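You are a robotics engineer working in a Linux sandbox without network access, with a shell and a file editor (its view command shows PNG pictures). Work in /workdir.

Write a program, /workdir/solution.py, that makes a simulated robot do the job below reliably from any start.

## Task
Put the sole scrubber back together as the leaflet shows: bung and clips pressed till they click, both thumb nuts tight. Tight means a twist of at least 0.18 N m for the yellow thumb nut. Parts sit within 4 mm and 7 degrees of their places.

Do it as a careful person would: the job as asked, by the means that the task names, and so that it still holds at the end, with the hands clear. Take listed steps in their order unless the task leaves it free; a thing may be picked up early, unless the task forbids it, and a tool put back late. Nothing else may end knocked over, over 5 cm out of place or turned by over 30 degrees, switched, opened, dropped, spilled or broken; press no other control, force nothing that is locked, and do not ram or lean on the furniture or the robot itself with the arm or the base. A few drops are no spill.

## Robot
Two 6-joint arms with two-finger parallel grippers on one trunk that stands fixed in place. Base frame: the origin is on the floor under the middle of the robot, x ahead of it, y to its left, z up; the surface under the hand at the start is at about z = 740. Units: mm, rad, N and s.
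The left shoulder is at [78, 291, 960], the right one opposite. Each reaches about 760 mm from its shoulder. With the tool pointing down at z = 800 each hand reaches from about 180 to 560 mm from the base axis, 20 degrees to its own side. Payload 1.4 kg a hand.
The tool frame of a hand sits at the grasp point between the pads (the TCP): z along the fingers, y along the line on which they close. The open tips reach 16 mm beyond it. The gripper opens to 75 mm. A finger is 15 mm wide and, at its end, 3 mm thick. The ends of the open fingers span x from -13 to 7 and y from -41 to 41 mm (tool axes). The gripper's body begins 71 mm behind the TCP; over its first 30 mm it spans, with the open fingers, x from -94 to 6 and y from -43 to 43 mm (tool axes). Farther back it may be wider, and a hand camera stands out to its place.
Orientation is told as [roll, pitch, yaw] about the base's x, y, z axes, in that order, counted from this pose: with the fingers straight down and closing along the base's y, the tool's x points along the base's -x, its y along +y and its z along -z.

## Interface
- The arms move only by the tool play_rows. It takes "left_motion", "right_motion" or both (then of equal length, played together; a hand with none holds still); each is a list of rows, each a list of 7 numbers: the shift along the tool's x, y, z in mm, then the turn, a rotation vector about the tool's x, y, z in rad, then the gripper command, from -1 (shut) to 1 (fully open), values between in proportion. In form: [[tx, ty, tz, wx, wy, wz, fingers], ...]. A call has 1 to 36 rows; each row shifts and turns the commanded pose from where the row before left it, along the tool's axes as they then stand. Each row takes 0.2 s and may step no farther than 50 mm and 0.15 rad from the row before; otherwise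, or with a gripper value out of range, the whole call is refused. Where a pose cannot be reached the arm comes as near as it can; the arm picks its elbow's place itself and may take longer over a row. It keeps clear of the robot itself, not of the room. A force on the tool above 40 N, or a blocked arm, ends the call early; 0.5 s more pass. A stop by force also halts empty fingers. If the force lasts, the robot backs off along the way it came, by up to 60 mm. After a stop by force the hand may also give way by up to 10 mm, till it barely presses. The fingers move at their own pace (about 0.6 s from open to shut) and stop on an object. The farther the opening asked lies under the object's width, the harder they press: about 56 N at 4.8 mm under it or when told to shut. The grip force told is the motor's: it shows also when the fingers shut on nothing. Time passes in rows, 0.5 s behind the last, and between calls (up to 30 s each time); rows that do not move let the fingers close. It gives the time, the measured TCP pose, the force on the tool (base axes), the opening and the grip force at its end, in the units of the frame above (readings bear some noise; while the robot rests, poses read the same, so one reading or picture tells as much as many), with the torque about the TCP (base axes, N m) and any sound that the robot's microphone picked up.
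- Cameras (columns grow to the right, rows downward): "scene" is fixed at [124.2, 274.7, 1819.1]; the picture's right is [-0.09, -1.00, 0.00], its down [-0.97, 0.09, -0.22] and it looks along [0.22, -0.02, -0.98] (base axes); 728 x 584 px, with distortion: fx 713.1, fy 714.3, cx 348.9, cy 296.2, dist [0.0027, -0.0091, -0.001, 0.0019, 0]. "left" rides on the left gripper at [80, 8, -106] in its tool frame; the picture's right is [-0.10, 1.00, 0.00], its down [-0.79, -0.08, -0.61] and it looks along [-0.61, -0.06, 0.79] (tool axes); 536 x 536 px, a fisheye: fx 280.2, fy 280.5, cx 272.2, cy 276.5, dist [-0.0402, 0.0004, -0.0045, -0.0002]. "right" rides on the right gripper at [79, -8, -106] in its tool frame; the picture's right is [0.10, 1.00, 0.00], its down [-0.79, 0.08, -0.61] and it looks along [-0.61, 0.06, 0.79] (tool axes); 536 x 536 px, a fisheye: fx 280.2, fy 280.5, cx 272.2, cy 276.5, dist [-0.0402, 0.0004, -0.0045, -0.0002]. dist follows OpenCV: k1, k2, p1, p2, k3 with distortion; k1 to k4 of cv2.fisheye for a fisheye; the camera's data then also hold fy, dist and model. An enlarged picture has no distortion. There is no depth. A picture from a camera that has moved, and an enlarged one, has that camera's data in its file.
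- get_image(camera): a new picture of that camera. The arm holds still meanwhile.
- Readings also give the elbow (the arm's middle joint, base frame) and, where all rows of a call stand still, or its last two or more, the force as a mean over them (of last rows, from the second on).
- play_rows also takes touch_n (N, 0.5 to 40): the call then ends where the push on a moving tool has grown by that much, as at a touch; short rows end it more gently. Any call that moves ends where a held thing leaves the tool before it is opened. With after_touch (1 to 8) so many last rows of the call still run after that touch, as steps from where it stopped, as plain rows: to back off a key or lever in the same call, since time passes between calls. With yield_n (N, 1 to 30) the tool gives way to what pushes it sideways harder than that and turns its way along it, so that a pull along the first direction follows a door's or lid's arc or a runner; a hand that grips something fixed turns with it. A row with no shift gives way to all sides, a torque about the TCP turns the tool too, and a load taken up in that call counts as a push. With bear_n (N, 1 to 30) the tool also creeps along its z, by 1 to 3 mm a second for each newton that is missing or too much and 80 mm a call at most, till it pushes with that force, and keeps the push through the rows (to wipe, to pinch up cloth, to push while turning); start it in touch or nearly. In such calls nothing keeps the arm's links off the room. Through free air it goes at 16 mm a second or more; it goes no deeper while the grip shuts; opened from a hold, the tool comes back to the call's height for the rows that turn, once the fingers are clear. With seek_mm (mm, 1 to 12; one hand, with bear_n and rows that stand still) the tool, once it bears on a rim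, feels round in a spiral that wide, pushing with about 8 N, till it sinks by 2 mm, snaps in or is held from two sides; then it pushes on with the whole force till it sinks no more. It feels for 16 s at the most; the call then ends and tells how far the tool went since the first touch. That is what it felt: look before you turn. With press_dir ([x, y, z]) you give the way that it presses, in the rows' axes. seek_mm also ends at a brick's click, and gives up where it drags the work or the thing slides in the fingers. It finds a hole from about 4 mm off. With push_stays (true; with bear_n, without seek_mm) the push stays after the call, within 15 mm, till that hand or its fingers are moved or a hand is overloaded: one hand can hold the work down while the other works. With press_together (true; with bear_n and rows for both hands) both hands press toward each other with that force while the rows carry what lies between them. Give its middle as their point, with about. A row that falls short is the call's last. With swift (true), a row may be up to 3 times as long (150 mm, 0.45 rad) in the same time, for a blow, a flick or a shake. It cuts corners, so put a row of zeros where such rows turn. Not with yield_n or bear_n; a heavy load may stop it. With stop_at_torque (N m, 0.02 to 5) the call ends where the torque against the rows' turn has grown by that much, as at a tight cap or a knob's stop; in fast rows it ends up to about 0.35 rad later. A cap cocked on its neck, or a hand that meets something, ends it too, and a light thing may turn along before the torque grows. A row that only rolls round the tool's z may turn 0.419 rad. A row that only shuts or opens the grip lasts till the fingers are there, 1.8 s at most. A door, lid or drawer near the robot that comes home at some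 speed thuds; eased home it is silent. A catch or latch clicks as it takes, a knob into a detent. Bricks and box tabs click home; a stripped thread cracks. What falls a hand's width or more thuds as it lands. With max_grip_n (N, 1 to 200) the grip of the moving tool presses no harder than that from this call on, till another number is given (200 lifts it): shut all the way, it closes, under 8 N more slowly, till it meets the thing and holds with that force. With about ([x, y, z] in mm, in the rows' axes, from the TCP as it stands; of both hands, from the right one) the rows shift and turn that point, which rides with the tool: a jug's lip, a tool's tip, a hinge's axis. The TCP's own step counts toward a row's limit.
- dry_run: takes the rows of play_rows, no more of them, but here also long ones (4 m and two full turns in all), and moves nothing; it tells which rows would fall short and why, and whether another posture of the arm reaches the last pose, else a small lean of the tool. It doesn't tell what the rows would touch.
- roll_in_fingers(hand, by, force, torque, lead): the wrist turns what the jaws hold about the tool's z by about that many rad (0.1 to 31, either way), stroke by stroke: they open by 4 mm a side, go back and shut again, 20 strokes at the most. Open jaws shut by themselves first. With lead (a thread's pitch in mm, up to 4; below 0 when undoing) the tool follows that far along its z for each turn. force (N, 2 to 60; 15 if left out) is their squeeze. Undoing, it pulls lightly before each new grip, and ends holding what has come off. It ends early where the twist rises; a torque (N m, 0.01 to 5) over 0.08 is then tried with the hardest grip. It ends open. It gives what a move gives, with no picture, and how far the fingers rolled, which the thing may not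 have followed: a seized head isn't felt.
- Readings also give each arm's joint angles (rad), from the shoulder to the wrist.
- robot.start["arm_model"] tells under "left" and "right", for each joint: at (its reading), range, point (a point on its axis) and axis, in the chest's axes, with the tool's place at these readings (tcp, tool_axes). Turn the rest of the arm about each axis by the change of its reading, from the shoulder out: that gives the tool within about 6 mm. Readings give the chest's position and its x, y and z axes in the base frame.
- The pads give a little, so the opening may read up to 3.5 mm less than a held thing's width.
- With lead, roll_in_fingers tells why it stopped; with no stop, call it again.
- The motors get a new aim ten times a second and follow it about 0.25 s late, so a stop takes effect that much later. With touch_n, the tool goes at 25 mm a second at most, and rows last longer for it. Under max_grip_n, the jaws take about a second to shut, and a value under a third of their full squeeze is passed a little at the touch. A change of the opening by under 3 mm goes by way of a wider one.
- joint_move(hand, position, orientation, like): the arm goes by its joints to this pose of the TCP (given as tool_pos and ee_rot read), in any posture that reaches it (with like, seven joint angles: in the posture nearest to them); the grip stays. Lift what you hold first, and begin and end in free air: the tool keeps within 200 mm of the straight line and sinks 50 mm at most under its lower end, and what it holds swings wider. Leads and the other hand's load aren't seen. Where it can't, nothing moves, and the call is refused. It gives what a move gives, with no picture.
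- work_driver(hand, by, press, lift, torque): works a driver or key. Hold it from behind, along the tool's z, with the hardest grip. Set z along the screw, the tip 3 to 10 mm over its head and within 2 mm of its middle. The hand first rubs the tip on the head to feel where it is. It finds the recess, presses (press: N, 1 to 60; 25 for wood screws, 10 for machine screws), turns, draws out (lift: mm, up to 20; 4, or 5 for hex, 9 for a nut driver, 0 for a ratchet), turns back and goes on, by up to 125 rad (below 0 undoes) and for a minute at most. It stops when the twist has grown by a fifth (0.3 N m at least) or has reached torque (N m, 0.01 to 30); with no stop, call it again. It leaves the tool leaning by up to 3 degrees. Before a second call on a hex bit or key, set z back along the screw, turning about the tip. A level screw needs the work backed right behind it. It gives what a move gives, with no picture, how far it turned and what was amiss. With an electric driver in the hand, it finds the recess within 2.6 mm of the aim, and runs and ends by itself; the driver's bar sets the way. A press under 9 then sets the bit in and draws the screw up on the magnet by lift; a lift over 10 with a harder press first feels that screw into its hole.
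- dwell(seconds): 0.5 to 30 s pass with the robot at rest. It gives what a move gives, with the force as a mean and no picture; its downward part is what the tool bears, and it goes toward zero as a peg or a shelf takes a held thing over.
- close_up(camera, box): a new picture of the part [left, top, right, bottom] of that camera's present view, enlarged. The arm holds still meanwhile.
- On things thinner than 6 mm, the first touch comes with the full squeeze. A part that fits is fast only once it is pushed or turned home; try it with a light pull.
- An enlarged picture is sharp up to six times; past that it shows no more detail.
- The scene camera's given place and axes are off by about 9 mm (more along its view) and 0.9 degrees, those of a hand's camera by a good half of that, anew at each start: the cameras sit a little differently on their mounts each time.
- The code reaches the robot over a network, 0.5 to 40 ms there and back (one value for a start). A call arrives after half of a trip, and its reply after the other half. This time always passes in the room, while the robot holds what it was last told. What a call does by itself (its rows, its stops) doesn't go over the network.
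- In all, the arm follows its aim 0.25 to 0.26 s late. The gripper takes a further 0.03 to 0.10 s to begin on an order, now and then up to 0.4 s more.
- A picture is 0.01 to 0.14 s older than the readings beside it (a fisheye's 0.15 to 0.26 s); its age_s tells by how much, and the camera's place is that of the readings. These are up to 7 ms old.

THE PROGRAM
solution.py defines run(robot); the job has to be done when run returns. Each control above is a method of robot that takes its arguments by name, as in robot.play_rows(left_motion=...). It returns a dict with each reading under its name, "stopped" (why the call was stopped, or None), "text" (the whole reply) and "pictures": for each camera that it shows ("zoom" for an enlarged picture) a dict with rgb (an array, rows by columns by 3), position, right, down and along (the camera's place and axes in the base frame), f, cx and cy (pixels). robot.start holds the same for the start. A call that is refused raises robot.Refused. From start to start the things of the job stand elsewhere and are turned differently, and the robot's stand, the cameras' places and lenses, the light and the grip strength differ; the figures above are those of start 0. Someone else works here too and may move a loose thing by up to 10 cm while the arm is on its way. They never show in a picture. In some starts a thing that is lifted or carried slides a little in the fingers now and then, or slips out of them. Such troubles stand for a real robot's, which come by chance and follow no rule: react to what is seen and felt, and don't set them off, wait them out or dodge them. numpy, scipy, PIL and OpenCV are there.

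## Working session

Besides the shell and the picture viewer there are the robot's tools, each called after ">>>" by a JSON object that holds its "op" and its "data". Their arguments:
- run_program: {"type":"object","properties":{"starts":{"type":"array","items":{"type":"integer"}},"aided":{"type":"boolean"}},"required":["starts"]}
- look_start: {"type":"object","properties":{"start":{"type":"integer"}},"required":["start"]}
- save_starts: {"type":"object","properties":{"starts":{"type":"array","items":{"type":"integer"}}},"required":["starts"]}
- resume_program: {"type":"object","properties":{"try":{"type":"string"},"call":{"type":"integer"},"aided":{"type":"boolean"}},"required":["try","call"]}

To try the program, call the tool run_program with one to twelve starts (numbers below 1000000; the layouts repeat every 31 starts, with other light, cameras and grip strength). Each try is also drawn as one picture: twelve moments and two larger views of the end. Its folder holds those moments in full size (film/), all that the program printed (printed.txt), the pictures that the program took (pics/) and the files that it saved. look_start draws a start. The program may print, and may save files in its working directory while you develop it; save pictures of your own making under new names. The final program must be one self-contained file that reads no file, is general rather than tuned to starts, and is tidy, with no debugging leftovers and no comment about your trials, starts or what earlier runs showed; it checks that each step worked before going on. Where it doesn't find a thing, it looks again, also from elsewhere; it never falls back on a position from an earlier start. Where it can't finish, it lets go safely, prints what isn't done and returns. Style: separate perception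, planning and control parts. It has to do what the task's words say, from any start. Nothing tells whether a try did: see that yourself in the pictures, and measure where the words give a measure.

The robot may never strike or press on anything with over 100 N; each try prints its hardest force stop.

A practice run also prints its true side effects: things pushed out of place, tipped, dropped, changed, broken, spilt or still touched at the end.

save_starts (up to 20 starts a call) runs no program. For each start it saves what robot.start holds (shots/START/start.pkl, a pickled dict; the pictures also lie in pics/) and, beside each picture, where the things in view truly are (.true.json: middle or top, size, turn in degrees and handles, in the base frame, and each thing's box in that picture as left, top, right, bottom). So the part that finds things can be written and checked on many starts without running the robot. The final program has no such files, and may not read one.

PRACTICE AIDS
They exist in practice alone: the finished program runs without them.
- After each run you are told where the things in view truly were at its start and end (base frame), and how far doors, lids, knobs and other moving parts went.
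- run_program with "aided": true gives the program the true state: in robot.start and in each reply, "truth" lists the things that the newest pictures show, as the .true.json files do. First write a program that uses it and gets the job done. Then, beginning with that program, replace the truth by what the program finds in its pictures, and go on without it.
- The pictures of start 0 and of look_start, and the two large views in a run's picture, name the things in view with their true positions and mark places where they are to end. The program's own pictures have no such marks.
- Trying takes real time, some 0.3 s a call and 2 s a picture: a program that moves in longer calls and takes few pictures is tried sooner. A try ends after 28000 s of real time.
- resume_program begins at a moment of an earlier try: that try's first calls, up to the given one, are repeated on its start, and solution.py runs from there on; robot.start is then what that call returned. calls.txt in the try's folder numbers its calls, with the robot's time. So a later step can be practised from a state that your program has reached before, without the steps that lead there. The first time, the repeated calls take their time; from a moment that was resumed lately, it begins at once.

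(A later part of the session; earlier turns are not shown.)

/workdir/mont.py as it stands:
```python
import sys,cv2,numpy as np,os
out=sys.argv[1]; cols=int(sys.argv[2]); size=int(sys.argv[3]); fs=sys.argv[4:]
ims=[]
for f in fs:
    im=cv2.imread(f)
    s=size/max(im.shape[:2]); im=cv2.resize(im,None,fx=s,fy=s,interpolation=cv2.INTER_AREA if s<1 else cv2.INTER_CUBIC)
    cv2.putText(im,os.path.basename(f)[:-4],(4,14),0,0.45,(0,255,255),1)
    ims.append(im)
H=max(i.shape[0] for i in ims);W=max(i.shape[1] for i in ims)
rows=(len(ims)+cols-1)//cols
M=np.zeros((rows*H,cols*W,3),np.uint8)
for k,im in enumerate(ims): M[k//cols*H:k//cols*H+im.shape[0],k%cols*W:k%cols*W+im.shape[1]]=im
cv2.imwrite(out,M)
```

>>> {"op": "run_program", "data": {"starts": [248,254,257,258,266,269,272,273,275,276,277,278]}}

```text
start 248: the program ran to its end; ended at 959 s after 723 calls; force stops 0; side effects: none; picture: runs/025_start248/film.png
truly, at the start (base frame, mm): steel sieve middle [316.0, 321.0, 748.0], turned -108.0 degrees; blue roller brush middle [517.0, 482.0, 776.0], turned 88.0 degrees; green soap bottle middle [519.0, -65.0, 782.0], turned -65.0 degrees; black side brush middle [613.0, 90.0, 767.0], turned -138.0 degrees; black side brush middle [447.0, -60.0, 767.0], turned -178.0 degrees; red drain bung middle [452.0, 480.0, 760.0], turned -102.0 degrees; orange axle clip middle [360.0, 2.0, 753.0], turned 86.0 degrees; yellow thumb nut middle [303.0, 154.0, 748.0], turned 36.0 degrees; orange axle clip middle [600.0, -27.0, 753.0], turned 126.0 degrees; yellow thumb nut middle [350.0, -79.0, 748.0], turned 87.0 degrees
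truly, at the end (base frame, mm): steel sieve middle [430.0, 191.0, 786.0], turned -90.0 degrees; blue roller brush middle [431.0, 189.0, 820.0], turned -90.0 degrees; green soap bottle middle [418.0, 76.0, 854.0], turned -50.0 degrees; black side brush middle [520.0, 105.0, 843.0], turned -167.0 degrees; black side brush middle [520.0, 275.0, 843.0], turned -133.0 degrees; orange axle clip middle [431.0, 124.0, 826.0], turned 90.0 degrees; yellow thumb nut middle [520.0, 105.0, 879.0], turned 48.0 degrees; orange axle clip middle [431.0, 256.0, 826.0], turned 89.0 degrees; yellow thumb nut middle [520.0, 275.0, 879.0], turned 104.0 degrees; wooden draining board middle [499.0, 470.0, 748.0], turned -102.0 degrees; left cork footbed middle [385.0, 762.0, 747.0], turned 0.0 degrees

start 254: the program ran to its end; ended at 1168 s after 798 calls; force stops 0; side effects: none; picture: runs/025_start254/film.png
truly, at the start (base frame, mm): steel sieve middle [320.0, 543.0, 748.0], turned -69.0 degrees; blue roller brush middle [535.0, 550.0, 771.0], turned -90.0 degrees; green soap bottle middle [298.0, -49.0, 782.0], turned -144.0 degrees; black side brush middle [403.0, 72.0, 767.0], turned 86.0 degrees; black side brush middle [600.0, 160.0, 767.0], turned 55.0 degrees; red drain bung middle [454.0, 550.0, 760.0], turned -90.0 degrees; orange axle clip middle [301.0, 354.0, 753.0], turned -119.0 degrees; yellow thumb nut middle [273.0, 207.0, 748.0], turned -113.0 degrees; orange axle clip middle [363.0, 179.0, 753.0], turned -177.0 degrees; yellow thumb nut middle [580.0, 244.0, 748.0], turned 99.0 degrees; wooden draining board middle [502.0, 550.0, 748.0], turned -90.0 degrees
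truly, at the end (base frame, mm): steel sieve middle [430.0, 291.0, 786.0], turned -90.0 degrees; blue roller brush middle [431.0, 290.0, 820.0], turned 90.0 degrees; green soap bottle middle [417.0, 177.0, 854.0], turned -99.0 degrees; black side brush middle [520.0, 205.0, 843.0], turned 102.0 degrees; black side brush middle [520.0, 375.0, 843.0], turned 70.0 degrees; orange axle clip middle [431.0, 224.0, 826.0], turned 90.0 degrees; yellow thumb nut middle [520.0, 205.0, 879.0], turned -87.0 degrees; orange axle clip middle [431.0, 356.0, 826.0], turned -90.0 degrees; yellow thumb nut middle [520.0, 375.0, 879.0], turned 118.0 degrees; wooden draining board middle [501.0, 550.0, 748.0], turned -90.0 degrees

start 257: the program ran to its end; ended at 1028 s after 772 calls; force stops 0; side effects: none; picture: runs/025_start257/film.png
truly, at the start (base frame, mm): steel sieve middle [278.0, 336.0, 748.0], turned -148.0 degrees; blue roller brush middle [464.0, 363.0, 775.0], turned 75.0 degrees; green soap bottle middle [649.0, -23.0, 782.0], turned 47.0 degrees; black side brush middle [328.0, -232.0, 767.0], turned -1.0 degrees; black side brush middle [516.0, -296.0, 767.0], turned 24.0 degrees; red drain bung middle [391.0, 335.0, 760.0], turned -84.0 degrees; orange axle clip middle [261.0, -5.0, 753.0], turned 130.0 degrees; yellow thumb nut middle [413.0, -273.0, 748.0], turned -50.0 degrees; orange axle clip middle [493.0, 222.0, 753.0], turned 34.0 degrees; yellow thumb nut middle [293.0, -74.0, 748.0], turned 69.0 degrees; wooden draining board middle [439.0, 339.0, 748.0], turned -84.0 degrees; leaflet middle [616.0, 326.0, 883.0], turned -89.0 degrees
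truly, at the end (base frame, mm): steel sieve middle [380.0, 41.0, 786.0], turned -90.0 degrees; blue roller brush middle [381.0, 39.0, 820.0], turned -90.0 degrees; green soap bottle middle [367.0, -73.0, 854.0], turned 33.0 degrees; black side brush middle [470.0, 124.0, 843.0], turned 71.0 degrees; black side brush middle [470.0, -45.0, 843.0], turned 52.0 degrees; orange axle clip middle [381.0, 106.0, 826.0], turned 90.0 degrees; yellow thumb nut middle [470.0, -45.0, 879.0], turned -46.0 degrees; orange axle clip middle [381.0, -26.0, 826.0], turned -90.0 degrees; yellow thumb nut middle [470.0, 125.0, 879.0], turned -166.0 degrees; left cork footbed middle [335.0, 612.0, 747.0], turned 0.0 degrees; red instep strap middle [475.0, 605.0, 772.0], turned 0.0 degrees; right sandal sole middle [380.0, 725.0, 748.0], turned 0.0 degrees; wooden draining board middle [439.0, 340.0, 748.0], turned -84.0 degrees
solution.py:3017: RuntimeWarning: divide by zero encountered in scalar divide
  P = np.vstack([s.outline(eye, 3 / shot.scale(pose(solids[0].middle)))[0] for s in solids])

start 258: the program ran to its end; ended at 1091 s after 815 calls; force stops 0; side effects: none; picture: runs/025_start258/film.png
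truly, at the start (base frame, mm): steel sieve middle [391.0, 392.0, 748.0], turned 105.0 degrees; blue roller brush middle [575.0, 378.0, 771.0], turned -88.0 degrees; green soap bottle middle [386.0, 71.0, 782.0], turned 75.0 degrees; black side brush middle [663.0, -49.0, 767.0], turned 119.0 degrees; black side brush middle [519.0, -219.0, 767.0], turned 165.0 degrees; red drain bung middle [494.0, 375.0, 760.0], turned -88.0 degrees; orange axle clip middle [386.0, -58.0, 753.0], turned -163.0 degrees; yellow thumb nut middle [455.0, -115.0, 748.0], turned -10.0 degrees; orange axle clip middle [417.0, 292.0, 753.0], turned -7.0 degrees; yellow thumb nut middle [415.0, -170.0, 748.0], turned -36.0 degrees; left cork footbed middle [435.0, 662.0, 747.0], turned 0.0 degrees; wooden draining board middle [542.0, 377.0, 748.0], turned -88.0 degrees; red instep strap middle [575.0, 655.0, 772.0], turned 0.0 degrees
truly, at the end (base frame, mm): steel sieve middle [480.0, 91.0, 786.0], turned 90.0 degrees; blue roller brush middle [481.0, 89.0, 820.0], turned 90.0 degrees; green soap bottle middle [467.0, -23.0, 854.0], turned 76.0 degrees; black side brush middle [570.0, 175.0, 843.0], turned 128.0 degrees; black side brush middle [570.0, 5.0, 843.0], turned 179.0 degrees; orange axle clip middle [481.0, 24.0, 826.0], turned 90.0 degrees; yellow thumb nut middle [570.0, 5.0, 879.0], turned -65.0 degrees; orange axle clip middle [481.0, 156.0, 826.0], turned -91.0 degrees; yellow thumb nut middle [570.0, 175.0, 879.0], turned -27.0 degrees; left cork footbed middle [435.0, 662.0, 747.0], turned 0.0 degrees

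start 266: the program ran to its end; ended at 1046 s after 791 calls; force stops 0; side effects: none; picture: runs/025_start266/film.png
truly, at the start (base frame, mm): steel sieve middle [394.0, 431.0, 748.0], turned -73.0 degrees; blue roller brush middle [573.0, 315.0, 771.0], turned -90.0 degrees; green soap bottle middle [533.0, -261.0, 782.0], turned -50.0 degrees; black side brush middle [608.0, -177.0, 767.0], turned -118.0 degrees; black side brush middle [420.0, -385.0, 767.0], turned 88.0 degrees; red drain bung middle [492.0, 315.0, 760.0], turned -90.0 degrees; orange axle clip middle [402.0, 43.0, 753.0], turned -20.0 degrees; yellow thumb nut middle [393.0, -103.0, 748.0], turned -125.0 degrees; orange axle clip middle [320.0, 138.0, 753.0], turned -130.0 degrees; yellow thumb nut middle [665.0, -267.0, 748.0], turned 113.0 degrees
truly, at the end (base frame, mm): steel sieve middle [481.0, 40.0, 786.0], turned -90.0 degrees; blue roller brush middle [481.0, 39.0, 820.0], turned 90.0 degrees; green soap bottle middle [469.0, -73.0, 854.0], turned -19.0 degrees; black side brush middle [570.0, 125.0, 843.0], turned -103.0 degrees; black side brush middle [570.0, -46.0, 843.0], turned 139.0 degrees; orange axle clip middle [481.0, -26.0, 826.0], turned 90.0 degrees; yellow thumb nut middle [570.0, 125.0, 879.0], turned -172.0 degrees; orange axle clip middle [481.0, 106.0, 826.0], turned 90.0 degrees; yellow thumb nut middle [570.0, -45.0, 879.0], turned 86.0 degrees; left cork footbed middle [435.0, 612.0, 747.0], turned 0.0 degrees

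start 269: the program ran to its end; ended at 1078 s after 807 calls; force stops 0; side effects: none; picture: runs/025_start269/film.png
truly, at the start (base frame, mm): steel sieve middle [252.0, 345.0, 748.0], turned 170.0 degrees; blue roller brush middle [466.0, 418.0, 771.0], turned -99.0 degrees; green soap bottle middle [294.0, -105.0, 782.0], turned 62.0 degrees; black side brush middle [577.0, -28.0, 767.0], turned 35.0 degrees; black side brush middle [422.0, -216.0, 767.0], turned 46.0 degrees; red drain bung middle [386.0, 430.0, 760.0], turned -99.0 degrees; orange axle clip middle [288.0, 132.0, 753.0], turned -11.0 degrees; yellow thumb nut middle [276.0, 28.0, 748.0], turned -115.0 degrees; orange axle clip middle [245.0, 114.0, 753.0], turned 119.0 degrees; yellow thumb nut middle [228.0, -46.0, 748.0], turned -72.0 degrees; leaflet middle [613.0, 307.0, 883.0], turned -92.0 degrees; wooden draining board middle [433.0, 423.0, 748.0], turned -99.0 degrees
truly, at the end (base frame, mm): steel sieve middle [380.0, 141.0, 786.0], turned 90.0 degrees; blue roller brush middle [381.0, 139.0, 820.0], turned 90.0 degrees; green soap bottle middle [367.0, 26.0, 854.0], turned 62.0 degrees; black side brush middle [471.0, 225.0, 843.0], turned 3.0 degrees; black side brush middle [470.0, 55.0, 843.0], turned 77.0 degrees; orange axle clip middle [381.0, 206.0, 826.0], turned 90.0 degrees; yellow thumb nut middle [470.0, 55.0, 879.0], turned 177.0 degrees; orange axle clip middle [381.0, 74.0, 826.0], turned 90.0 degrees; yellow thumb nut middle [470.0, 225.0, 879.0], turned 71.0 degrees; left cork footbed middle [335.0, 712.0, 747.0], turned 0.0 degrees; wooden draining board middle [433.0, 423.0, 748.0], turned -99.0 degrees; red instep strap middle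 [475.0, 705.0, 772.0], turned 0.0 degrees

start 272: the program ran to its end; ended at 1187 s after 890 calls; force stops 0; side effects: none; picture: runs/025_start272/film.png
truly, at the start (base frame, mm): steel sieve middle [330.0, 271.0, 748.0], turned 32.0 degrees; blue roller brush middle [523.0, 365.0, 771.0], turned -90.0 degrees; green soap bottle middle [673.0, 58.0, 782.0], turned -63.0 degrees; black side brush middle [594.0, 26.0, 767.0], turned -107.0 degrees; black side brush middle [521.0, -250.0, 767.0], turned 19.0 degrees; red drain bung middle [442.0, 365.0, 760.0], turned -90.0 degrees; orange axle clip middle [308.0, -83.0, 753.0], turned -35.0 degrees; yellow thumb nut middle [431.0, -112.0, 748.0], turned -157.0 degrees; orange axle clip middle [358.0, -157.0, 753.0], turned -35.0 degrees; yellow thumb nut middle [571.0, -76.0, 748.0], turned 128.0 degrees
truly, at the end (base frame, mm): steel sieve middle [430.0, 91.0, 786.0], turned 90.0 degrees; blue roller brush middle [431.0, 91.0, 820.0], turned 90.0 degrees; green soap bottle middle [418.0, -23.0, 854.0], turned -92.0 degrees; black side brush middle [520.0, 175.0, 843.0], turned -120.0 degrees; black side brush middle [520.0, 5.0, 843.0], turned 59.0 degrees; orange axle clip middle [431.0, 156.0, 826.0], turned 90.0 degrees; yellow thumb nut middle [520.0, 5.0, 879.0], turned 169.0 degrees; orange axle clip middle [431.0, 24.0, 826.0], turned 90.0 degrees; yellow thumb nut middle [520.0, 175.0, 879.0], turned 82.0 degrees; left cork footbed middle [385.0, 662.0, 747.0], turned 0.0 degrees; wooden draining board middle [490.0, 365.0, 748.0], turned -90.0 degrees; red instep strap middle [525.0, 655.0, 772.0], turned 0.0 degrees
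solution.py:3017: RuntimeWarning: divide by zero encountered in scalar divide
  P = np.vstack([s.outline(eye, 3 / shot.scale(pose(solids[0].middle)))[0] for s in solids])

start 273: the program ran to its end; ended at 1821 s after 991 calls; force stops 0; side effects: none; picture: runs/025_start273/film.png
truly, at the start (base frame, mm): steel sieve middle [374.0, 382.0, 748.0], turned -177.0 degrees; blue roller brush middle [570.0, 326.0, 771.0], turned -89.0 degrees; green soap bottle middle [496.0, -165.0, 782.0], turned -103.0 degrees; black side brush middle [358.0, -148.0, 767.0], turned -146.0 degrees; black side brush middle [509.0, -313.0, 767.0], turned 130.0 degrees; red drain bung middle [489.0, 325.0, 760.0], turned -89.0 degrees; orange axle clip middle [352.0, 77.0, 753.0], turned -142.0 degrees; yellow thumb nut middle [679.0, 39.0, 748.0], turned 75.0 degrees; orange axle clip middle [417.0, 169.0, 753.0], turned 166.0 degrees; yellow thumb nut middle [362.0, -26.0, 748.0], turned 116.0 degrees; wooden draining board middle [537.0, 326.0, 748.0], turned -89.0 degrees
truly, at the end (base frame, mm): steel sieve middle [480.0, 41.0, 786.0], turned 90.0 degrees; blue roller brush middle [481.0, 39.0, 820.0], turned 90.0 degrees; green soap bottle middle [467.0, -73.0, 854.0], turned -89.0 degrees; black side brush middle [570.0, 125.0, 843.0], turned -91.0 degrees; black side brush middle [570.0, -45.0, 843.0], turned 160.0 degrees; orange axle clip middle [481.0, 106.0, 826.0], turned 89.0 degrees; orange axle clip middle [481.0, -26.0, 826.0], turned 90.0 degrees; left cork footbed middle [435.0, 612.0, 747.0], turned 0.0 degrees

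start 275: the program ran to its end; ended at 1018 s after 763 calls; force stops 0; side effects: none; picture: runs/025_start275/film.png
truly, at the start (base frame, mm): steel sieve middle [335.0, 444.0, 748.0], turned 169.0 degrees; blue roller brush middle [533.0, 501.0, 771.0], turned 81.0 degrees; green soap bottle middle [337.0, -139.0, 782.0], turned -171.0 degrees; black side brush middle [480.0, -178.0, 767.0], turned -140.0 degrees; black side brush middle [459.0, -46.0, 767.0], turned -172.0 degrees; red drain bung middle [452.0, 497.0, 760.0], turned -99.0 degrees; orange axle clip middle [337.0, 18.0, 753.0], turned -29.0 degrees; yellow thumb nut middle [535.0, 1.0, 748.0], turned -30.0 degrees; orange axle clip middle [341.0, 212.0, 753.0], turned 100.0 degrees; yellow thumb nut middle [396.0, -41.0, 748.0], turned -88.0 degrees; wooden draining board middle [499.0, 490.0, 748.0], turned -99.0 degrees
truly, at the end (base frame, mm): steel sieve middle [430.0, 191.0, 786.0], turned 90.0 degrees; blue roller brush middle [431.0, 190.0, 820.0], turned -90.0 degrees; green soap bottle middle [417.0, 77.0, 854.0], turned -143.0 degrees; black side brush middle [520.0, 105.0, 843.0], turned -109.0 degrees; black side brush middle [520.0, 275.0, 843.0], turned -125.0 degrees; orange axle clip middle [431.0, 256.0, 826.0], turned -90.0 degrees; yellow thumb nut middle [520.0, 105.0, 879.0], turned -51.0 degrees; orange axle clip middle [431.0, 124.0, 826.0], turned 90.0 degrees; yellow thumb nut middle [520.0, 275.0, 879.0], turned -74.0 degrees; wooden draining board middle [498.0, 490.0, 748.0], turned -99.0 degrees; left cork footbed middle [385.0, 762.0, 747.0], turned 0.0 degrees
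solution.py:3017: RuntimeWarning: divide by zero encountered in scalar divide
  P = np.vstack([s.outline(eye, 3 / shot.scale(pose(solids[0].middle)))[0] for s in solids])

start 276: the program ran to its end; ended at 1058 s after 799 calls; force stops 0; side effects: none; picture: runs/025_start276/film.png
truly, at the start (base frame, mm): steel sieve middle [339.0, 214.0, 748.0], turned -89.0 degrees; blue roller brush middle [551.0, 464.0, 771.0], turned -75.0 degrees; green soap bottle middle [578.0, -124.0, 782.0], turned -180.0 degrees; black side brush middle [577.0, -230.0, 767.0], turned -152.0 degrees; black side brush middle [475.0, -160.0, 767.0], turned 60.0 degrees; red drain bung middle [473.0, 444.0, 760.0], turned -75.0 degrees; orange axle clip middle [663.0, -53.0, 753.0], turned -77.0 degrees; yellow thumb nut middle [345.0, 103.0, 748.0], turned 179.0 degrees; orange axle clip middle [361.0, 41.0, 753.0], turned 67.0 degrees; yellow thumb nut middle [509.0, -67.0, 748.0], turned -78.0 degrees
truly, at the end (base frame, mm): steel sieve middle [480.0, 141.0, 786.0], turned -90.0 degrees; blue roller brush middle [481.0, 139.0, 820.0], turned 90.0 degrees; green soap bottle middle [468.0, 26.0, 854.0], turned -152.0 degrees; black side brush middle [570.0, 225.0, 843.0], turned -70.0 degrees; black side brush middle [570.0, 55.0, 843.0], turned 78.0 degrees; orange axle clip middle [481.0, 206.0, 826.0], turned -90.0 degrees; yellow thumb nut middle [570.0, 225.0, 879.0], turned 173.0 degrees; orange axle clip middle [481.0, 74.0, 826.0], turned 90.0 degrees; yellow thumb nut middle [570.0, 55.0, 879.0], turned -136.0 degrees; left cork footbed middle [435.0, 712.0, 747.0], turned 0.0 degrees; wooden draining board middle [519.0, 456.0, 748.0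], turned -75.0 degrees
solution.py:3017: RuntimeWarning: divide by zero encountered in scalar divide
  P = np.vstack([s.outline(eye, 3 / shot.scale(pose(solids[0].middle)))[0] for s in solids])

start 277: the program ran to its end; ended at 940 s after 677 calls; force stops 0; side effects: none; picture: runs/025_start277/film.png
truly, at the start (base frame, mm): steel sieve middle [257.0, 320.0, 748.0], turned -162.0 degrees; blue roller brush middle [450.0, 426.0, 771.0], turned 97.0 degrees; green soap bottle middle [386.0, -205.0, 782.0], turned 16.0 degrees; black side brush middle [422.0, -116.0, 767.0], turned -153.0 degrees; black side brush middle [610.0, -147.0, 767.0], turned -41.0 degrees; red drain bung middle [372.0, 398.0, 760.0], turned -83.0 degrees; orange axle clip middle [246.0, -193.0, 753.0], turned 67.0 degrees; yellow thumb nut middle [294.0, 187.0, 748.0], turned -57.0 degrees; orange axle clip middle [259.0, -39.0, 753.0], turned 98.0 degrees; yellow thumb nut middle [390.0, -288.0, 748.0], turned -130.0 degrees
truly, at the end (base frame, mm): steel sieve middle [380.0, 91.0, 786.0], turned -90.0 degrees; blue roller brush middle [381.0, 91.0, 820.0], turned -90.0 degrees; green soap bottle middle [367.0, -24.0, 854.0], turned 46.0 degrees; black side brush middle [470.0, 175.0, 843.0], turned -120.0 degrees; black side brush middle [470.0, 5.0, 843.0], turned -12.0 degrees; orange axle clip middle [381.0, 156.0, 826.0], turned 90.0 degrees; yellow thumb nut middle [470.0, 175.0, 879.0], turned -45.0 degrees; orange axle clip middle [381.0, 24.0, 826.0], turned 90.0 degrees; yellow thumb nut middle [470.0, 5.0, 879.0], turned -119.0 degrees; left cork footbed middle [335.0, 662.0, 747.0], turned 0.0 degrees; wooden draining board middle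 [419.0, 404.0, 748.0], turned -83.0 degrees; red instep strap middle [475.0, 655.0, 772.0], turned 0.0 degrees; right sandal sole middle [380.0, 775.0, 748.0], turned 0.0 degrees

start 278: the program ran to its end; ended at 1113 s after 810 calls; force stops 1, the hardest at 40 N; side effects: none; picture: runs/025_start278/film.png
truly, at the start (base frame, mm): steel sieve middle [305.0, 349.0, 748.0], turned -39.0 degrees; blue roller brush middle [462.0, 194.0, 771.0], turned -90.0 degrees; green soap bottle middle [433.0, -433.0, 782.0], turned -83.0 degrees; black side brush middle [285.0, -123.0, 767.0], turned -55.0 degrees; black side brush middle [264.0, -381.0, 767.0], turned -138.0 degrees; red drain bung middle [381.0, 194.0, 760.0], turned -90.0 degrees; orange axle clip middle [303.0, 100.0, 753.0], turned -145.0 degrees; yellow thumb nut middle [404.0, -306.0, 748.0], turned 104.0 degrees; orange axle clip middle [604.0, -54.0, 753.0], turned 129.0 degrees; yellow thumb nut middle [465.0, -367.0, 748.0], turned 173.0 degrees; wooden draining board middle [429.0, 194.0, 748.0], turned -90.0 degrees; leaflet middle [604.0, 252.0, 883.0], turned -89.0 degrees; left cork footbed middle [335.0, 512.0, 747.0], turned 0.0 degrees; red instep strap middle [475.0, 505.0, 772.0], turned 0.0 degrees; right sandal sole middle [380.0, 625.0, 748.0], turned 0.0 degrees
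truly, at the end (base frame, mm): steel sieve middle [380.0, -59.0, 786.0], turned -90.0 degrees; blue roller brush middle [381.0, -59.0, 820.0], turned -90.0 degrees; green soap bottle middle [368.0, -174.0, 854.0], turned -37.0 degrees; black side brush middle [470.0, 25.0, 843.0], turned 103.0 degrees; black side brush middle [470.0, -145.0, 843.0], turned -83.0 degrees; orange axle clip middle [381.0, 6.0, 826.0], turned -90.0 degrees; yellow thumb nut middle [470.0, -145.0, 879.0], turned 105.0 degrees; orange axle clip middle [381.0, -126.0, 826.0], turned 90.0 degrees; yellow thumb nut middle [470.0, 25.0, 879.0], turned -95.0 degrees; left cork footbed middle [335.0, 512.0, 747.0], turned 0.0 degrees; right sandal sole middle [380.0, 625.0, 748.0], turned 0.0 degrees; red instep strap middle [475.0, 505.0, 772.0], turned 0.0 degrees
```

View /workdir/runs/025_start273/film.png

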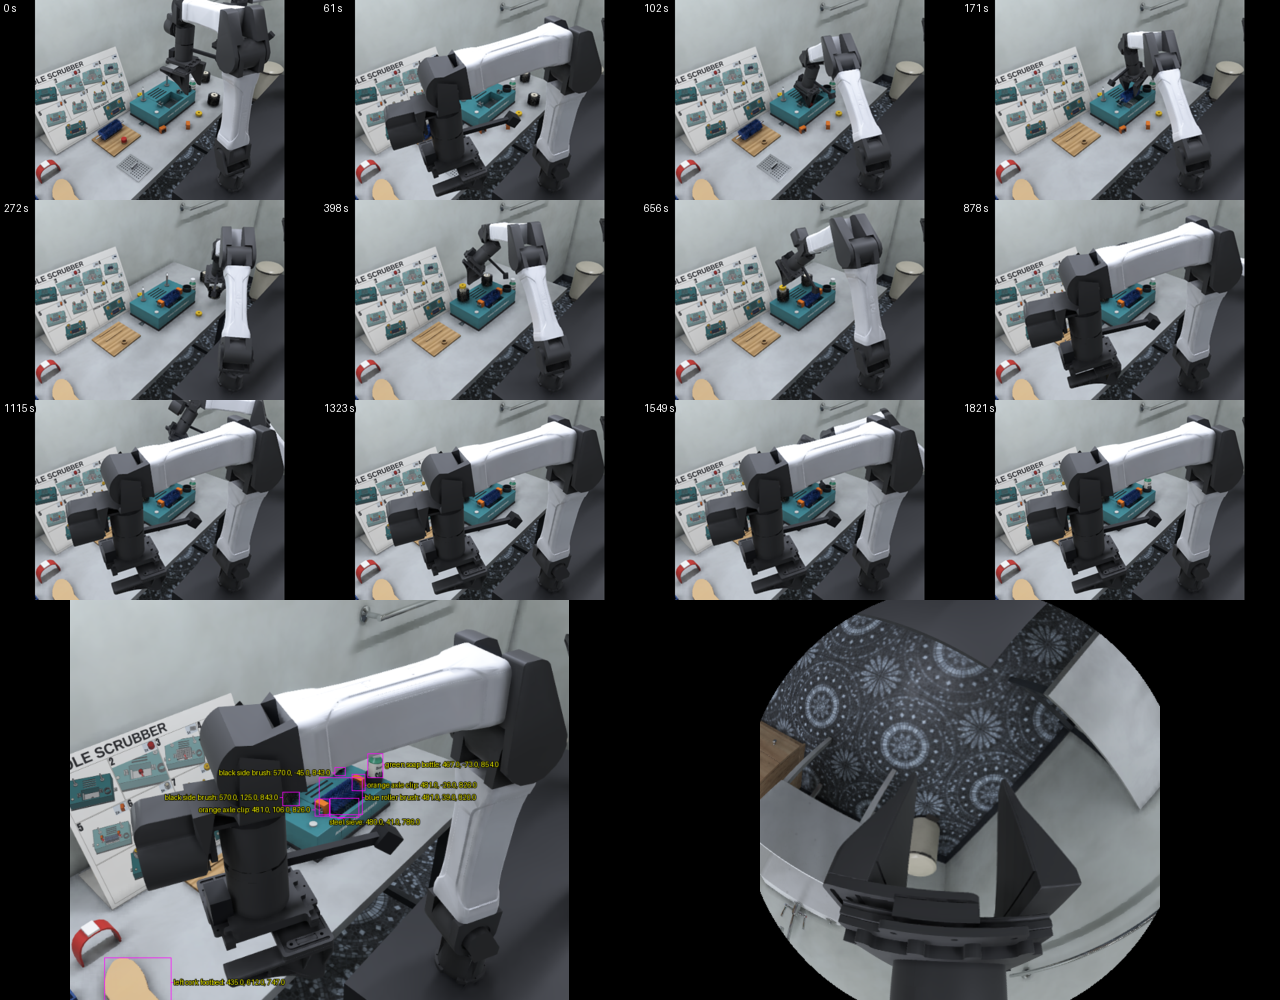

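```bash
cd /workdir; for r in runs/025_*; do echo "$r printed: $(cat $r/printed.txt | grep -v Runtime | grep -v vstack | tail -2 | cut -c1-150) RECOVER $(grep -c RECOVER $r/notes.txt) pop $(grep -c "'pop'" $r/notes.txt)"; done; grep -n "PLAN thumb\|shoved\|gripped\|STROKES\|RECOVER\|done thumb\|set down" runs/025_start273/notes.txt | tail -50 | cut -c1-170
```

```text
runs/025_start248 printed:  RECOVER 0 pop 0
runs/025_start254 printed:  RECOVER 6 pop 0
runs/025_start257 printed:  RECOVER 0 pop 1
runs/025_start258 printed:  RECOVER 0 pop 0
runs/025_start266 printed:  RECOVER 0 pop 2
runs/025_start269 printed:  RECOVER 0 pop 0
runs/025_start272 printed:  RECOVER 0 pop 2
runs/025_start273 printed:  RECOVER 0 pop 0
runs/025_start275 printed:  RECOVER 0 pop 0
runs/025_start276 printed:  RECOVER 0 pop 1
runs/025_start277 printed:  RECOVER 0 pop 0
runs/025_start278 printed:  RECOVER 0 pop 0
119:[ 206  474s] gripped 26.7 of 28 [ 0.84 -0.26  0.42] 51.3
138:[ 244  540s] gripped 55.6 of 55 [-0.65  0.12 -0.14] 50.7
156:[ 286  616s] gripped 55.4 of 55 [1.24 0.27 0.65] 50.3
167:[ 311  662s] PLAN thumb nut [  66.13 -157.06  -63.95] cost 0.2 ('left', 30, 50.0) [-85.    50.25  66.  ]
168:[ 311  697s] PLAN thumb nut [  0.94 158.94 -63.95] cost 10.6 ('right', 'shove', np.int64(75)) None
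175:[ 322  741s] gripped 27.3 of 30 [-0.11  0.6   0.45] 50.9
184:[ 349  781s]   done thumb nut share 0.85 amount 140 [ 0.19  0.06 -0.12] [-0.04 -0.08  1.13]
185:[ 349  782s] STROKES left 17 3.1 tilt 45.0
188:[ 353  791s]   done thumb nut share 0.84 amount 125 [ 0.05  0.25 -1.88] [-0.33 -0.8   4.39]
242:[ 461 1129s]   done thumb nut share 0.85 amount 111 [ 0.03 -0.14 -0.03] [-0.37  0.19  0.27]
244:[ 461 1154s] PLAN thumb nut [  0.94 158.94 -63.95] cost 10.8 ('right', 'shove', np.int64(75)) None
251:[ 484 1224s] PLAN thumb nut [ -0.02 160.25 -62.18] cost 10.9 ('left', 'shove', np.int64(75)) None
258:[ 498 1282s] shoved by [17.99 -0.94  0.  ] to [  9.37 158.51 -64.42]
259:[ 498 1305s] PLAN thumb nut [  9.37 158.51 -64.42] cost 10.6 ('right', 'shove', np.int64(75)) None
265:[ 504 1371s] PLAN thumb nut [  2.57 157.51 -63.39] cost 11.4 ('left', 'shove', np.int64(45)) None
274:[ 525 1438s] shoved by [19.11 -1.2   0.  ] to [ 18.44 157.45 -63.86]
275:[ 525 1463s] PLAN thumb nut [ 18.44 157.45 -63.86] cost 9.8 ('right', 'shove', np.int64(75)) None
281:[ 531 1527s] PLAN thumb nut [  6.86 156.73 -65.95] cost 12.6 ('right', 'shove', np.int64(75)) None
287:[ 549 1568s] shoved by [25.6   0.11  0.  ] to [ 25.53 156.95 -66.07]
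288:[ 549 1588s] PLAN thumb nut [ 25.53 156.95 -66.07] cost 9.2 ('right', 'shove', np.int64(75)) None
293:[ 553 1633s] PLAN thumb nut [ 13.67 156.35 -66.01] cost 10.7 ('left', 'shove', np.int64(75)) None
302:[ 574 1686s] shoved by [20.63 -1.25  0.  ] to [ 28.36 157.11 -63.95]
303:[ 574 1711s] PLAN thumb nut [ 28.36 157.11 -63.95] cost 9.8 ('right', 'shove', np.int64(45)) None
309:[ 580 1776s] PLAN thumb nut [ 15.76 156.09 -62.4 ] cost 9.7 ('right', 'shove', np.int64(75)) None
315:[ 596 1813s] shoved by [47.22 16.09  0.  ] to [ 55.75 169.16 -64.32]
316:[ 596 1834s] PLAN thumb nut [ 55.75 169.16 -64.32] cost 7.9 ('right', 'shove', np.int64(45)) None
320:[ 599 1872s] PLAN thumb nut [ 22.3  156.13 -63.95] cost 9.3 ('right', 'shove', np.int64(75)) None
326:[ 611 1902s] shoved by [43.03  9.46  0.  ] to [ 57.54 163.37 -64.36]
327:[ 611 1922s] PLAN thumb nut [ 57.54 163.37 -64.36] cost 7.3 ('right', 'shove', np.int64(75)) None
332:[ 615 1969s] PLAN thumb nut [ 27.81 158.85 -63.95] cost 8.9 ('right', 'shove', np.int64(75)) None
338:[ 629 2000s] shoved by [44.24  4.87  0.  ] to [ 65.7  163.31 -62.13]
339:[ 629 2026s] PLAN thumb nut [ 65.7  163.31 -62.13] cost 6.6 ('right', 'askew', 66) [ 110.   -132.    -71.95]
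343:[ 632 2075s] PLAN thumb nut [ 33.87 160.13 -63.95] cost 8.8 ('right', 'shove', np.int64(75)) None
349:[ 644 2104s] shoved by [50.23 12.1   0.  ] to [ 73.29 168.74 -64.32]
350:[ 644 2128s] PLAN thumb nut [ 73.29 168.74 -64.32] cost 5.4 ('right', 'askew', 66) [ 110.   -132.    -71.95]
355:[ 648 2171s] PLAN thumb nut [ 47.11 163.11 -63.95] cost 7.6 ('right', 'shove', np.int64(75)) None
363:[ 663 2202s] shoved by [52.15  5.2   0.  ] to [ 91.16 167.06 -63.95]
364:[ 663 2209s] PLAN thumb nut [ 91.16 167.06 -63.95] cost 4.4 ('right', 'askew', 50) [ 110.   -132.    -71.95]
423:[ 715 2347s] PLAN thumb nut [ 56.   162.94 -63.95] cost 7.3 ('right', 'shove', np.int64(75)) None
431:[ 732 2382s] shoved by [46.57  6.37  0.  ] to [ 94.27 166.23 -63.95]
432:[ 732 2389s] PLAN thumb nut [ 94.27 166.23 -63.95] cost 4.2 ('right', 'askew', 66) [ 110.   -132.    -71.95]
440:[ 752 2421s] gripped 29.2 of 30 [1.73 0.03 0.65] 50.8
447:[ 770 2459s]     set down, lean 0 for 0 off [-3.91  4.28  1.74] rot [ 1.12  1.06 -0.09] F [-1.3, -1.4, 3.6] M [0.02, 0.02, 0.01] open 29.2 short [-0.05  0.65 -0.    0
448:[ 775 2464s] PLAN thumb nut [ 110.   -132.    -63.95] cost 0.3 ('right', 38, 50.0) [85.   50.25 66.  ]
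454:[ 784 2475s] gripped 28.9 of 30 [-0.76  0.35  0.07] 51.0
467:[ 833 2526s]   done thumb nut share 0.82 amount 135 [-0.22  0.13 -0.02] [0.35 0.29 1.12]
468:[ 833 2526s] STROKES right 16 3.3 tilt 52.0
471:[ 837 2533s]   done thumb nut share 0.91 amount 134 [-0.06  0.12 -1.02] [0.29 0.07 5.44]
526:[ 953 2827s]   done thumb nut share 0.87 amount 111 [0.05 0.07 0.  ] [-0.11 -0.18  0.31]
534:[ 962 2838s] gripped 32.7 of 34 [ 0.48  1.   -0.16] 51.2
```

```bash
cd /workdir && ls runs/025_start273/dbg | tail -12; python3 mont.py tmp/m.jpg 3 420 $(ls runs/025_start273/dbg/*done* | tail -5 | head -1) $(ls runs/025_start273/dbg/*done* | tail -2 | head -1) $(ls runs/025_start273/dbg/*base* | tail -1); for r in runs/025_*; do echo -n "${r:14} "; grep -B1 "done thumb nut" $r/notes.txt | grep twist | sed 's/^\[[^]]*\] *//' | cut -c1-150 | tr '\n' '|'; echo; done; grep -B3 -A1 RECOVER runs/025_start254/notes.txt | cut -c1-210 | head -60; python3 - <<'E'
import pickle
for s in (254,278):
    D=pickle.load(open(f'/workdir/runs/025_start{s}/log.pkl','rb'))
    for c,n,kw,r in D['log']:
        if r.get('stopped') and 'torque' not in r['stopped']: print(s,c,n,r['stopped'][:200])
E
```

```text
832_144_base.jpg
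833_145_done.jpg
836_146_base.jpg
837_147_done.jpg
952_148_base.jpg
953_149_done.jpg
956_150_base.jpg
957_151_rest.jpg
969_152_base.jpg
970_153_held.jpg
988_154_base.jpg
989_155_done.jpg
248 
254 
257 
258 
266 
269 
272 
273 
275 
276 
277 
278 
[ 538 1218s] study thumb nut 0.89 [-1.87  0.93  0.  ]
[ 539 1223s]   rest thumb nut share 0.82 amount 97 [-0.02 -0.01 -4.2 ] [ 1.09 -0.52 -0.58]
[ 539 1228s] route left None 0 [0.95 0.8 ]
[ 539 1228s] RECOVER left 74.9 [ 17.55  55.78 131.45]
[ 542 1257s] PLAN thumb nut [ 45.85 109.4  -63.95] cost 4.6 ('left', 'askew', 50) [200.   -72.   -71.95]
--
[ 545 1286s] study thumb nut 0.89 [-0.93  0.   -0.  ]
[ 546 1290s]   rest thumb nut share 0.81 amount 100 [-0.02 -0.01 -4.5 ] [ 0.95  0.05 -1.17]
[ 546 1296s] route left None 0 [0.95 0.46]
[ 546 1296s] RECOVER left 74.9 [ 17.58  58.11 134.32]
[ 549 1326s] PLAN thumb nut [ 45.51 109.31 -63.95] cost 4.9 ('left', 'askew', 50) [200.   -72.   -71.95]
--
[ 552 1352s] study thumb nut 0.89 [-0.93  0.93 -0.  ]
[ 553 1355s]   rest thumb nut share 0.81 amount 101 [-0.02 -0.   -4.45] [ 1.4  -0.72 -1.08]
[ 553 1359s] route left None 0 [0.95 0.66]
[ 553 1359s] RECOVER left 74.9 [ 15.33  58.26 130.9 ]
[ 556 1386s] PLAN thumb nut [ 45.62 109.39 -63.95] cost 5.4 ('left', 'askew', 66) [200.   -72.   -71.95]
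--
[ 559 1411s] study thumb nut 0.89 [ 0.  0. -0.]
[ 560 1414s]   rest thumb nut share 0.84 amount 101 [-0.02 -0.   -4.64] [ 0.89 -0.16 -0.96]
[ 560 1418s] route left None 0 [0.95 0.43]
[ 560 1418s] RECOVER left 74.9 [ 14.45  57.3  131.33]
[ 563 1450s] PLAN thumb nut [ 46.2  109.11 -63.95] cost 5.5 ('left', 'askew', 50) [200.   -72.   -71.95]
--
[ 578 1508s] at part [-0.81 -0.06  0.32] 0.42
[ 579 1510s] gripped 29.3 of 30 [-0.87 -0.23 -0.28] 52.8
[ 583 1516s] route left None 0 [0.28 0.95]
[ 583 1516s] RECOVER left 29.3 [ 42.79 105.57  -9.23]
[ 586 1522s] route left None 0 [0.24 0.95]
[ 586 1522s] RECOVER left 29.3 [ 42.34 105.89  32.96]
[ 589 1528s] route left 1 -0.88 [-0.9   0.95]
278 414 play_rows stopped in row 13 (left hand): the force on the tool passed its limit at 40 N (the readings are from after the stop); the commanded pose is now the measured one
```

View /workdir/tmp/m.jpg

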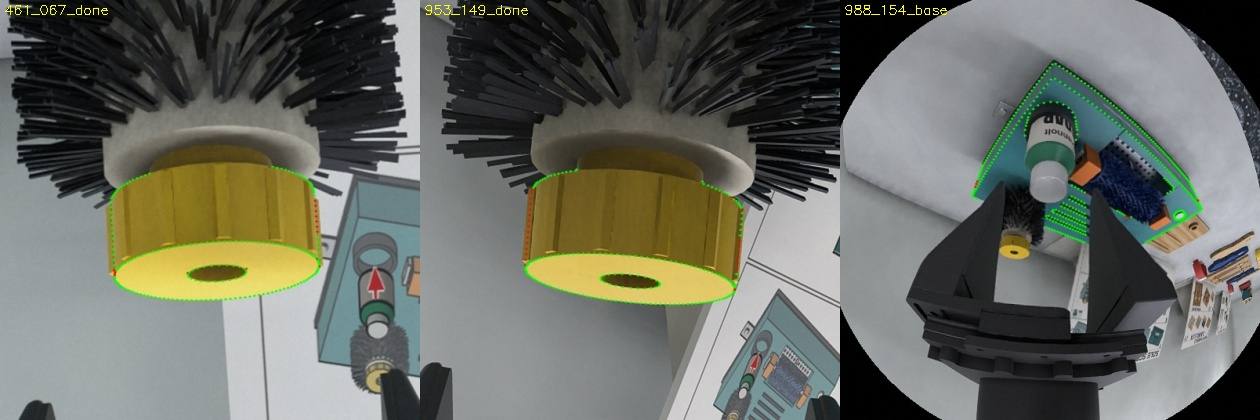

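```bash
cd /workdir && for r in runs/025_*; do echo -n "${r:14} "; grep -B3 "done thumb nut" $r/notes.txt | grep "twist" | python3 -c "
import sys,re
L=[l for l in sys.stdin]
out=[]
for i,l in enumerate(L):
    c=int(l[1:5])
    if i+1==len(L) or int(L[i+1][1:5])>c+8: out.append(re.sub(r'\s+',' ',l[12:])[:130])
print(' | '.join(out))"; done; awk '{c=substr($0,2,4)+0} c>=395 && c<=430' runs/025_start278/notes.txt | cut -c1-250;  awk '{c=substr($0,2,4)+0} c>=560 && c<=615' runs/025_start254/notes.txt | cut -c1-200
```

```text
248  twist 7 lag 4.1 off [ 0.8 -0.3 -0. ] F [ 3. -2. 1.] Mz 0.58 open 26.6 grip 56.3 fr [0.21 0.91 0.54 0.24 0.49 0.18] []  |  twist 7 lag 3.1 off [-0.1 -1. 1.2] F [ 2. -3. 1.] Mz 0.51 open 28.6 grip 56.3 fr [0.49 0.59 0.37 0.43 0.68 0.48] [] 
254  twist 6 lag 4.1 off [ 0.1 -0.5 0.3] F [ 1. -1. 0.] Mz 0.51 open 26.9 grip 51.9 fr [0.28 0.82 0.72 0.43 0.28 0.18] []  |  twist 8 lag 4.0 off [ 1.2 -1. -2. ] F [ 4. -1. 0.] Mz 0.59 open 28.3 grip 52.0 fr [0.18 0.92 0.84 0.45 0.39 0.24] [] 
257  twist 7 lag 3.2 off [ 0.4 0.6 -2.2] F [ 6. 1. -0.] Mz 0.51 open 26.8 grip 51.0 fr [0.32 1.2 0.89 0.72 0.25 0.34] []  |  twist 8 lag 3.4 off [ 0.2 -0.4 -1.9] F [-0. -2. -2.] Mz 0.55 open 28.6 grip 50.8 fr [0.23 0.62 0.4 0.73 0.5 0.39] [] 
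258  twist 12 lag 2.6 off [-0.8 0.8 -1.5] F [5. 0. 0.] Mz 0.74 open 27.2 grip 54.8 fr [0.34 0.91 0.57 0.42 0.39 0.31] []  |  twist 9 lag 3.7 off [-0.2 0.7 -0.9] F [ 3. -3. 1.] Mz 0.54 open 28.6 grip 55.2 fr [0.38 1.14 0.85 0.63 0.45 0.25] [] 
266  twist 9 lag 2.9 off [ 0.1 0.5 -2.3] F [ 4. -4. 0.] Mz 0.59 open 28.9 grip 54.9 fr [0.33 1.13 0.98 0.83 0.4 0.44] []  |  twist 10 lag 3.3 off [-0.2 -0.6 0.9] F [ 3. -2. 1.] Mz 0.62 open 28.5 grip 55.2 fr [0.39 0.63 0.57 0.2 0.32 0.18] [] 
269  twist 7 lag 4.2 off [ 0.5 -0.7 0.9] F [ 0. -2. 1.] Mz 0.56 open 28.7 grip 55.8 fr [0.28 0.54 0.24 0.2 0.51 0.22] []  |  twist 7 lag 3.8 off [ 1. 0.3 -1.5] F [ 4. -2. 0.] Mz 0.52 open 28.7 grip 55.6 fr [0.23 0.8 0.39 0.23 0.38 0.28] [] 
272  twist 9 lag 3.1 off [ 1.8 1.4 -0.8] F [ 2. -4. -0.] Mz 0.59 open 28.8 grip 51.8 fr [0.23 0.78 0.59 0.52 0.38 0.31] []  |  twist 9 lag 3.8 off [ 1.1 -0.3 -0.3] F [ 4. -3. -0.] Mz 0.59 open 28.6 grip 52.1 fr [0.23 1.27 0.71 0.54 0.46 0.33] [] 
273  twist 10 lag 3.3 off [-0.4 1.7 -1. ] F [ 2. -3. 2.] Mz 0.52 open 26.7 grip 51.1 fr [0.35 0.61 0.25 0.32 0.35 0.18] []  |  twist 9 lag 2.6 off [-0.4 0.4 -0.6] F [ 4. -2. 1.] Mz 0.56 open 28.1 grip 50.6 fr [0.47 0.79 0.53 0.64 0.5 0.51] [] 
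275  twist 5 lag 3.6 off [-1.3 1. -1.3] F [ 3. -3. -1.] Mz 0.57 open 27.1 grip 52.1 fr [0.52 0.67 0.47 0.53 0.36 0.43] []  |  twist 7 lag 2.8 off [-1.3 0.8 -0.5] F [ 2. -5. 1.] Mz 0.58 open 27.4 grip 52.0 fr [0.66 0.88 0.69 0.41 0.53 0.42] [] 
276  twist 10 lag 2.9 off [ 0.3 -1.5 -1.1] F [ 2. -4. 2.] Mz 0.52 open 26.9 grip 57.1 fr [0.48 1.02 0.74 0.61 0.34 0.42] []  |  twist 8 lag 2.9 off [-0.1 0.1 -2. ] F [ 2. -4. 0.] Mz 0.59 open 28.7 grip 56.9 fr [0.42 0.88 0.36 0.22 0.36 0.22] [] 
277  twist 8 lag 3.3 off [-0.2 1.3 -1. ] F [ 2. -3. 0.] Mz 0.58 open 26.5 grip 51.5 fr [0.44 0.85 0.54 0.41 0.43 0.43] []  |  twist 7 lag 3.3 off [ 1.1 -1.3 0.5] F [-0. -4. -2.] Mz 0.52 open 26.9 grip 52.6 fr [0.56 0.61 0.24 0.22 0.56 0.47] [] 
278  twist 7 lag 3.9 off [-0.9 0.5 -0.1] F [ 6. -0. 2.] Mz 0.57 open 28.9 grip 55.0 fr [0.37 0.47 0.35 0.22 0.3 0.18] []  |  twist 8 lag 3.2 off [-0.3 0.9 -1.9] F [ 2. -4. 1.] Mz 0.57 open 28.6 grip 54.8 fr [0.55 0.83 0.75 0.57 0.43 0.48] [] 
[ 397  951s] at part [-0.71  0.01 -1.83] 0.41
[ 398  953s] gripped 55.4 of 55 [-0.29 -0.28 -0.58] 55.1
[ 402  957s] route left 3 1.0 [0.95 0.95]
[ 405  968s]   base left share 0.97 amount 310 True [-0.06 -0.07 -0.39] [ 0.29 -0.66 -0.19] chi 1.6
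[ 406  972s]   held side brush share 0.37 amount 71 [ 0.02  0.04 -0.  ] [0.45 0.77 1.4 ]
[ 406  972s] CHECKPOINT hover
[ 410  978s]     settled off [ 0.11 -0.1  70.9 ] rot [-0.1   0.15 -0.02] F [1.4, -1.0, 0.5] M [0.0, 0.05, 0.01] open 55.4 short [ 0.   -0.24  0.3  -0.23  0.04  0.  ] []
[ 412  981s]     entered off [ 0.66 -0.9  54.45] rot [-0.2  -0.18  0.03] F [-2.0, 0.2, 0.3] M [0.01, 0.0, 0.02] open 55.4 short [-0.01 -0.   -0.56  0.5   0.23 -0.13] []
[ 414  985s] STOPPED stopped in row 13 (left hand): the force on the tool passed its limit at 40 N (the readings are from after the stop); the commanded pose is now the measured one
[ 414  985s] TEXT ['stopped in row 13 (left hand): the force on the tool passed its limit at 40 N (the readings are from after the stop); the commanded pose is now the measured one'] {'stops so far': '1, the hardest at 40 N'}
[ 420  992s]   base left share 0.98 amount 295 True [-0.27  0.01 -0.01] [-0.72 -0.22 -0.79] chi 1.6
[ 421  994s]   done side brush share 0.54 amount 94 [-0.21  0.06 -0.02] [0.19 0.64 0.76]
[ 421  994s] CHECKPOINT step
[ 421  994s] PLAN thumb nut [244.94 -15.87 -63.95] cost 0.0 ('right', 15, 50.0) [85.   50.25 66.  ]
[ 421  994s] PLAN thumb nut [307.06  44.13 -63.95] cost 0.1 ('right', 15, 50.0) [85.   50.25 66.  ]
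[ 421  995s] route left 1 1.0 [0.95 0.95]
[ 423 1000s] route right 1 1.0 [0.95 0.95]
[ 426 1006s]   base right share 0.72 amount 93 True [-0.08  0.   -0.31] [0.42 1.21 0.39] chi 0.7
[ 426 1006s] study thumb nut 0.94 [0. 0. 0.]
[ 427 1009s]   rest thumb nut share 0.78 amount 126 [-0.1   0.02 -0.84] [-0.45  1.24 -0.27]
[ 560 1414s]   rest thumb nut share 0.84 amount 101 [-0.02 -0.   -4.64] [ 0.89 -0.16 -0.96]
[ 560 1418s] route left None 0 [0.95 0.43]
[ 560 1418s] RECOVER left 74.9 [ 14.45  57.3  131.33]
[ 563 1450s] PLAN thumb nut [ 46.2  109.11 -63.95] cost 5.5 ('left', 'askew', 50) [200.   -72.   -71.95]
[ 563 1451s] route left 1 1.0 [0.95 0.95]
[ 566 1475s]   base left share 0.97 amount 372 True [ 0.27 -0.12  0.  ] [0.24 0.41 1.98] chi 10.5
[ 566 1475s] study thumb nut 0.89 [-0.93  0.93 -0.  ]
[ 567 1478s]   rest thumb nut share 0.85 amount 98 [-0.02  0.   -4.14] [ 0.72 -1.35 -1.84]
[ 567 1483s] route left 2 0.11 [0.95 0.46]
[ 570 1502s]   base left share 0.79 amount 366 True [ 0.37  0.17 -0.01] [ 2.14 -1.8  -1.91] chi 15.5
[ 578 1508s] at part [-0.81 -0.06  0.32] 0.42
[ 579 1510s] gripped 29.3 of 30 [-0.87 -0.23 -0.28] 52.8
[ 583 1516s] route left None 0 [0.28 0.95]
[ 583 1516s] RECOVER left 29.3 [ 42.79 105.57  -9.23]
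[ 586 1522s] route left None 0 [0.24 0.95]
[ 586 1522s] RECOVER left 29.3 [ 42.34 105.89  32.96]
[ 589 1528s] route left 1 -0.88 [-0.9   0.95]
[ 592 1539s]   base left share 0.84 amount 72 True [ 0.12 -0.49  0.06] [ 0.86  1.   -2.87] chi 4.0
[ 593 1544s]   held thumb nut share 0.22 amount 26 [ 30.46 -17.66  -0.3 ] [ 7.33 11.84 -6.53]
[ 593 1544s] route left 1 1.0 [0.95 0.95]
[ 596 1558s]   base left share 0.89 amount 88 True [-0.21 -0.3   0.38] [-1.26 -1.12  1.08] chi 7.4
[ 597 1563s]   held thumb nut share 0.24 amount 27 [ 0.01  0.01 -0.  ] [ 0.14  0.06 -0.14]
[ 601 1574s]     set down, lean 7 for 0 off [-0.13 -0.12 -5.96] rot [-0.2   0.11 -0.06] F [-2.1, 0.8, 2.1] M [0.03, 0.01, -0.05] open 29.3 short [-0.01 -0.46  0.6  -0.37 -0.01  0.06] []
[ 606 1581s] PLAN thumb nut [200.   -72.   -63.95] cost 0.1 ('left', 15, 50.0) [-85.    50.25  66.  ]
[ 606 1581s] route left 1 0.89 [0.84 0.95]
[ 609 1588s]   base left share 0.88 amount 91 True [-0.02  0.79  0.34] [-1.06  1.17  0.89] chi 17.0
[ 609 1588s] study thumb nut 0.94 [-8.4  -1.87  0.  ]
[ 610 1591s]   rest thumb nut share 0.78 amount 129 [-0.06 -0.01 -4.75] [-0.19  0.5   0.16]
```

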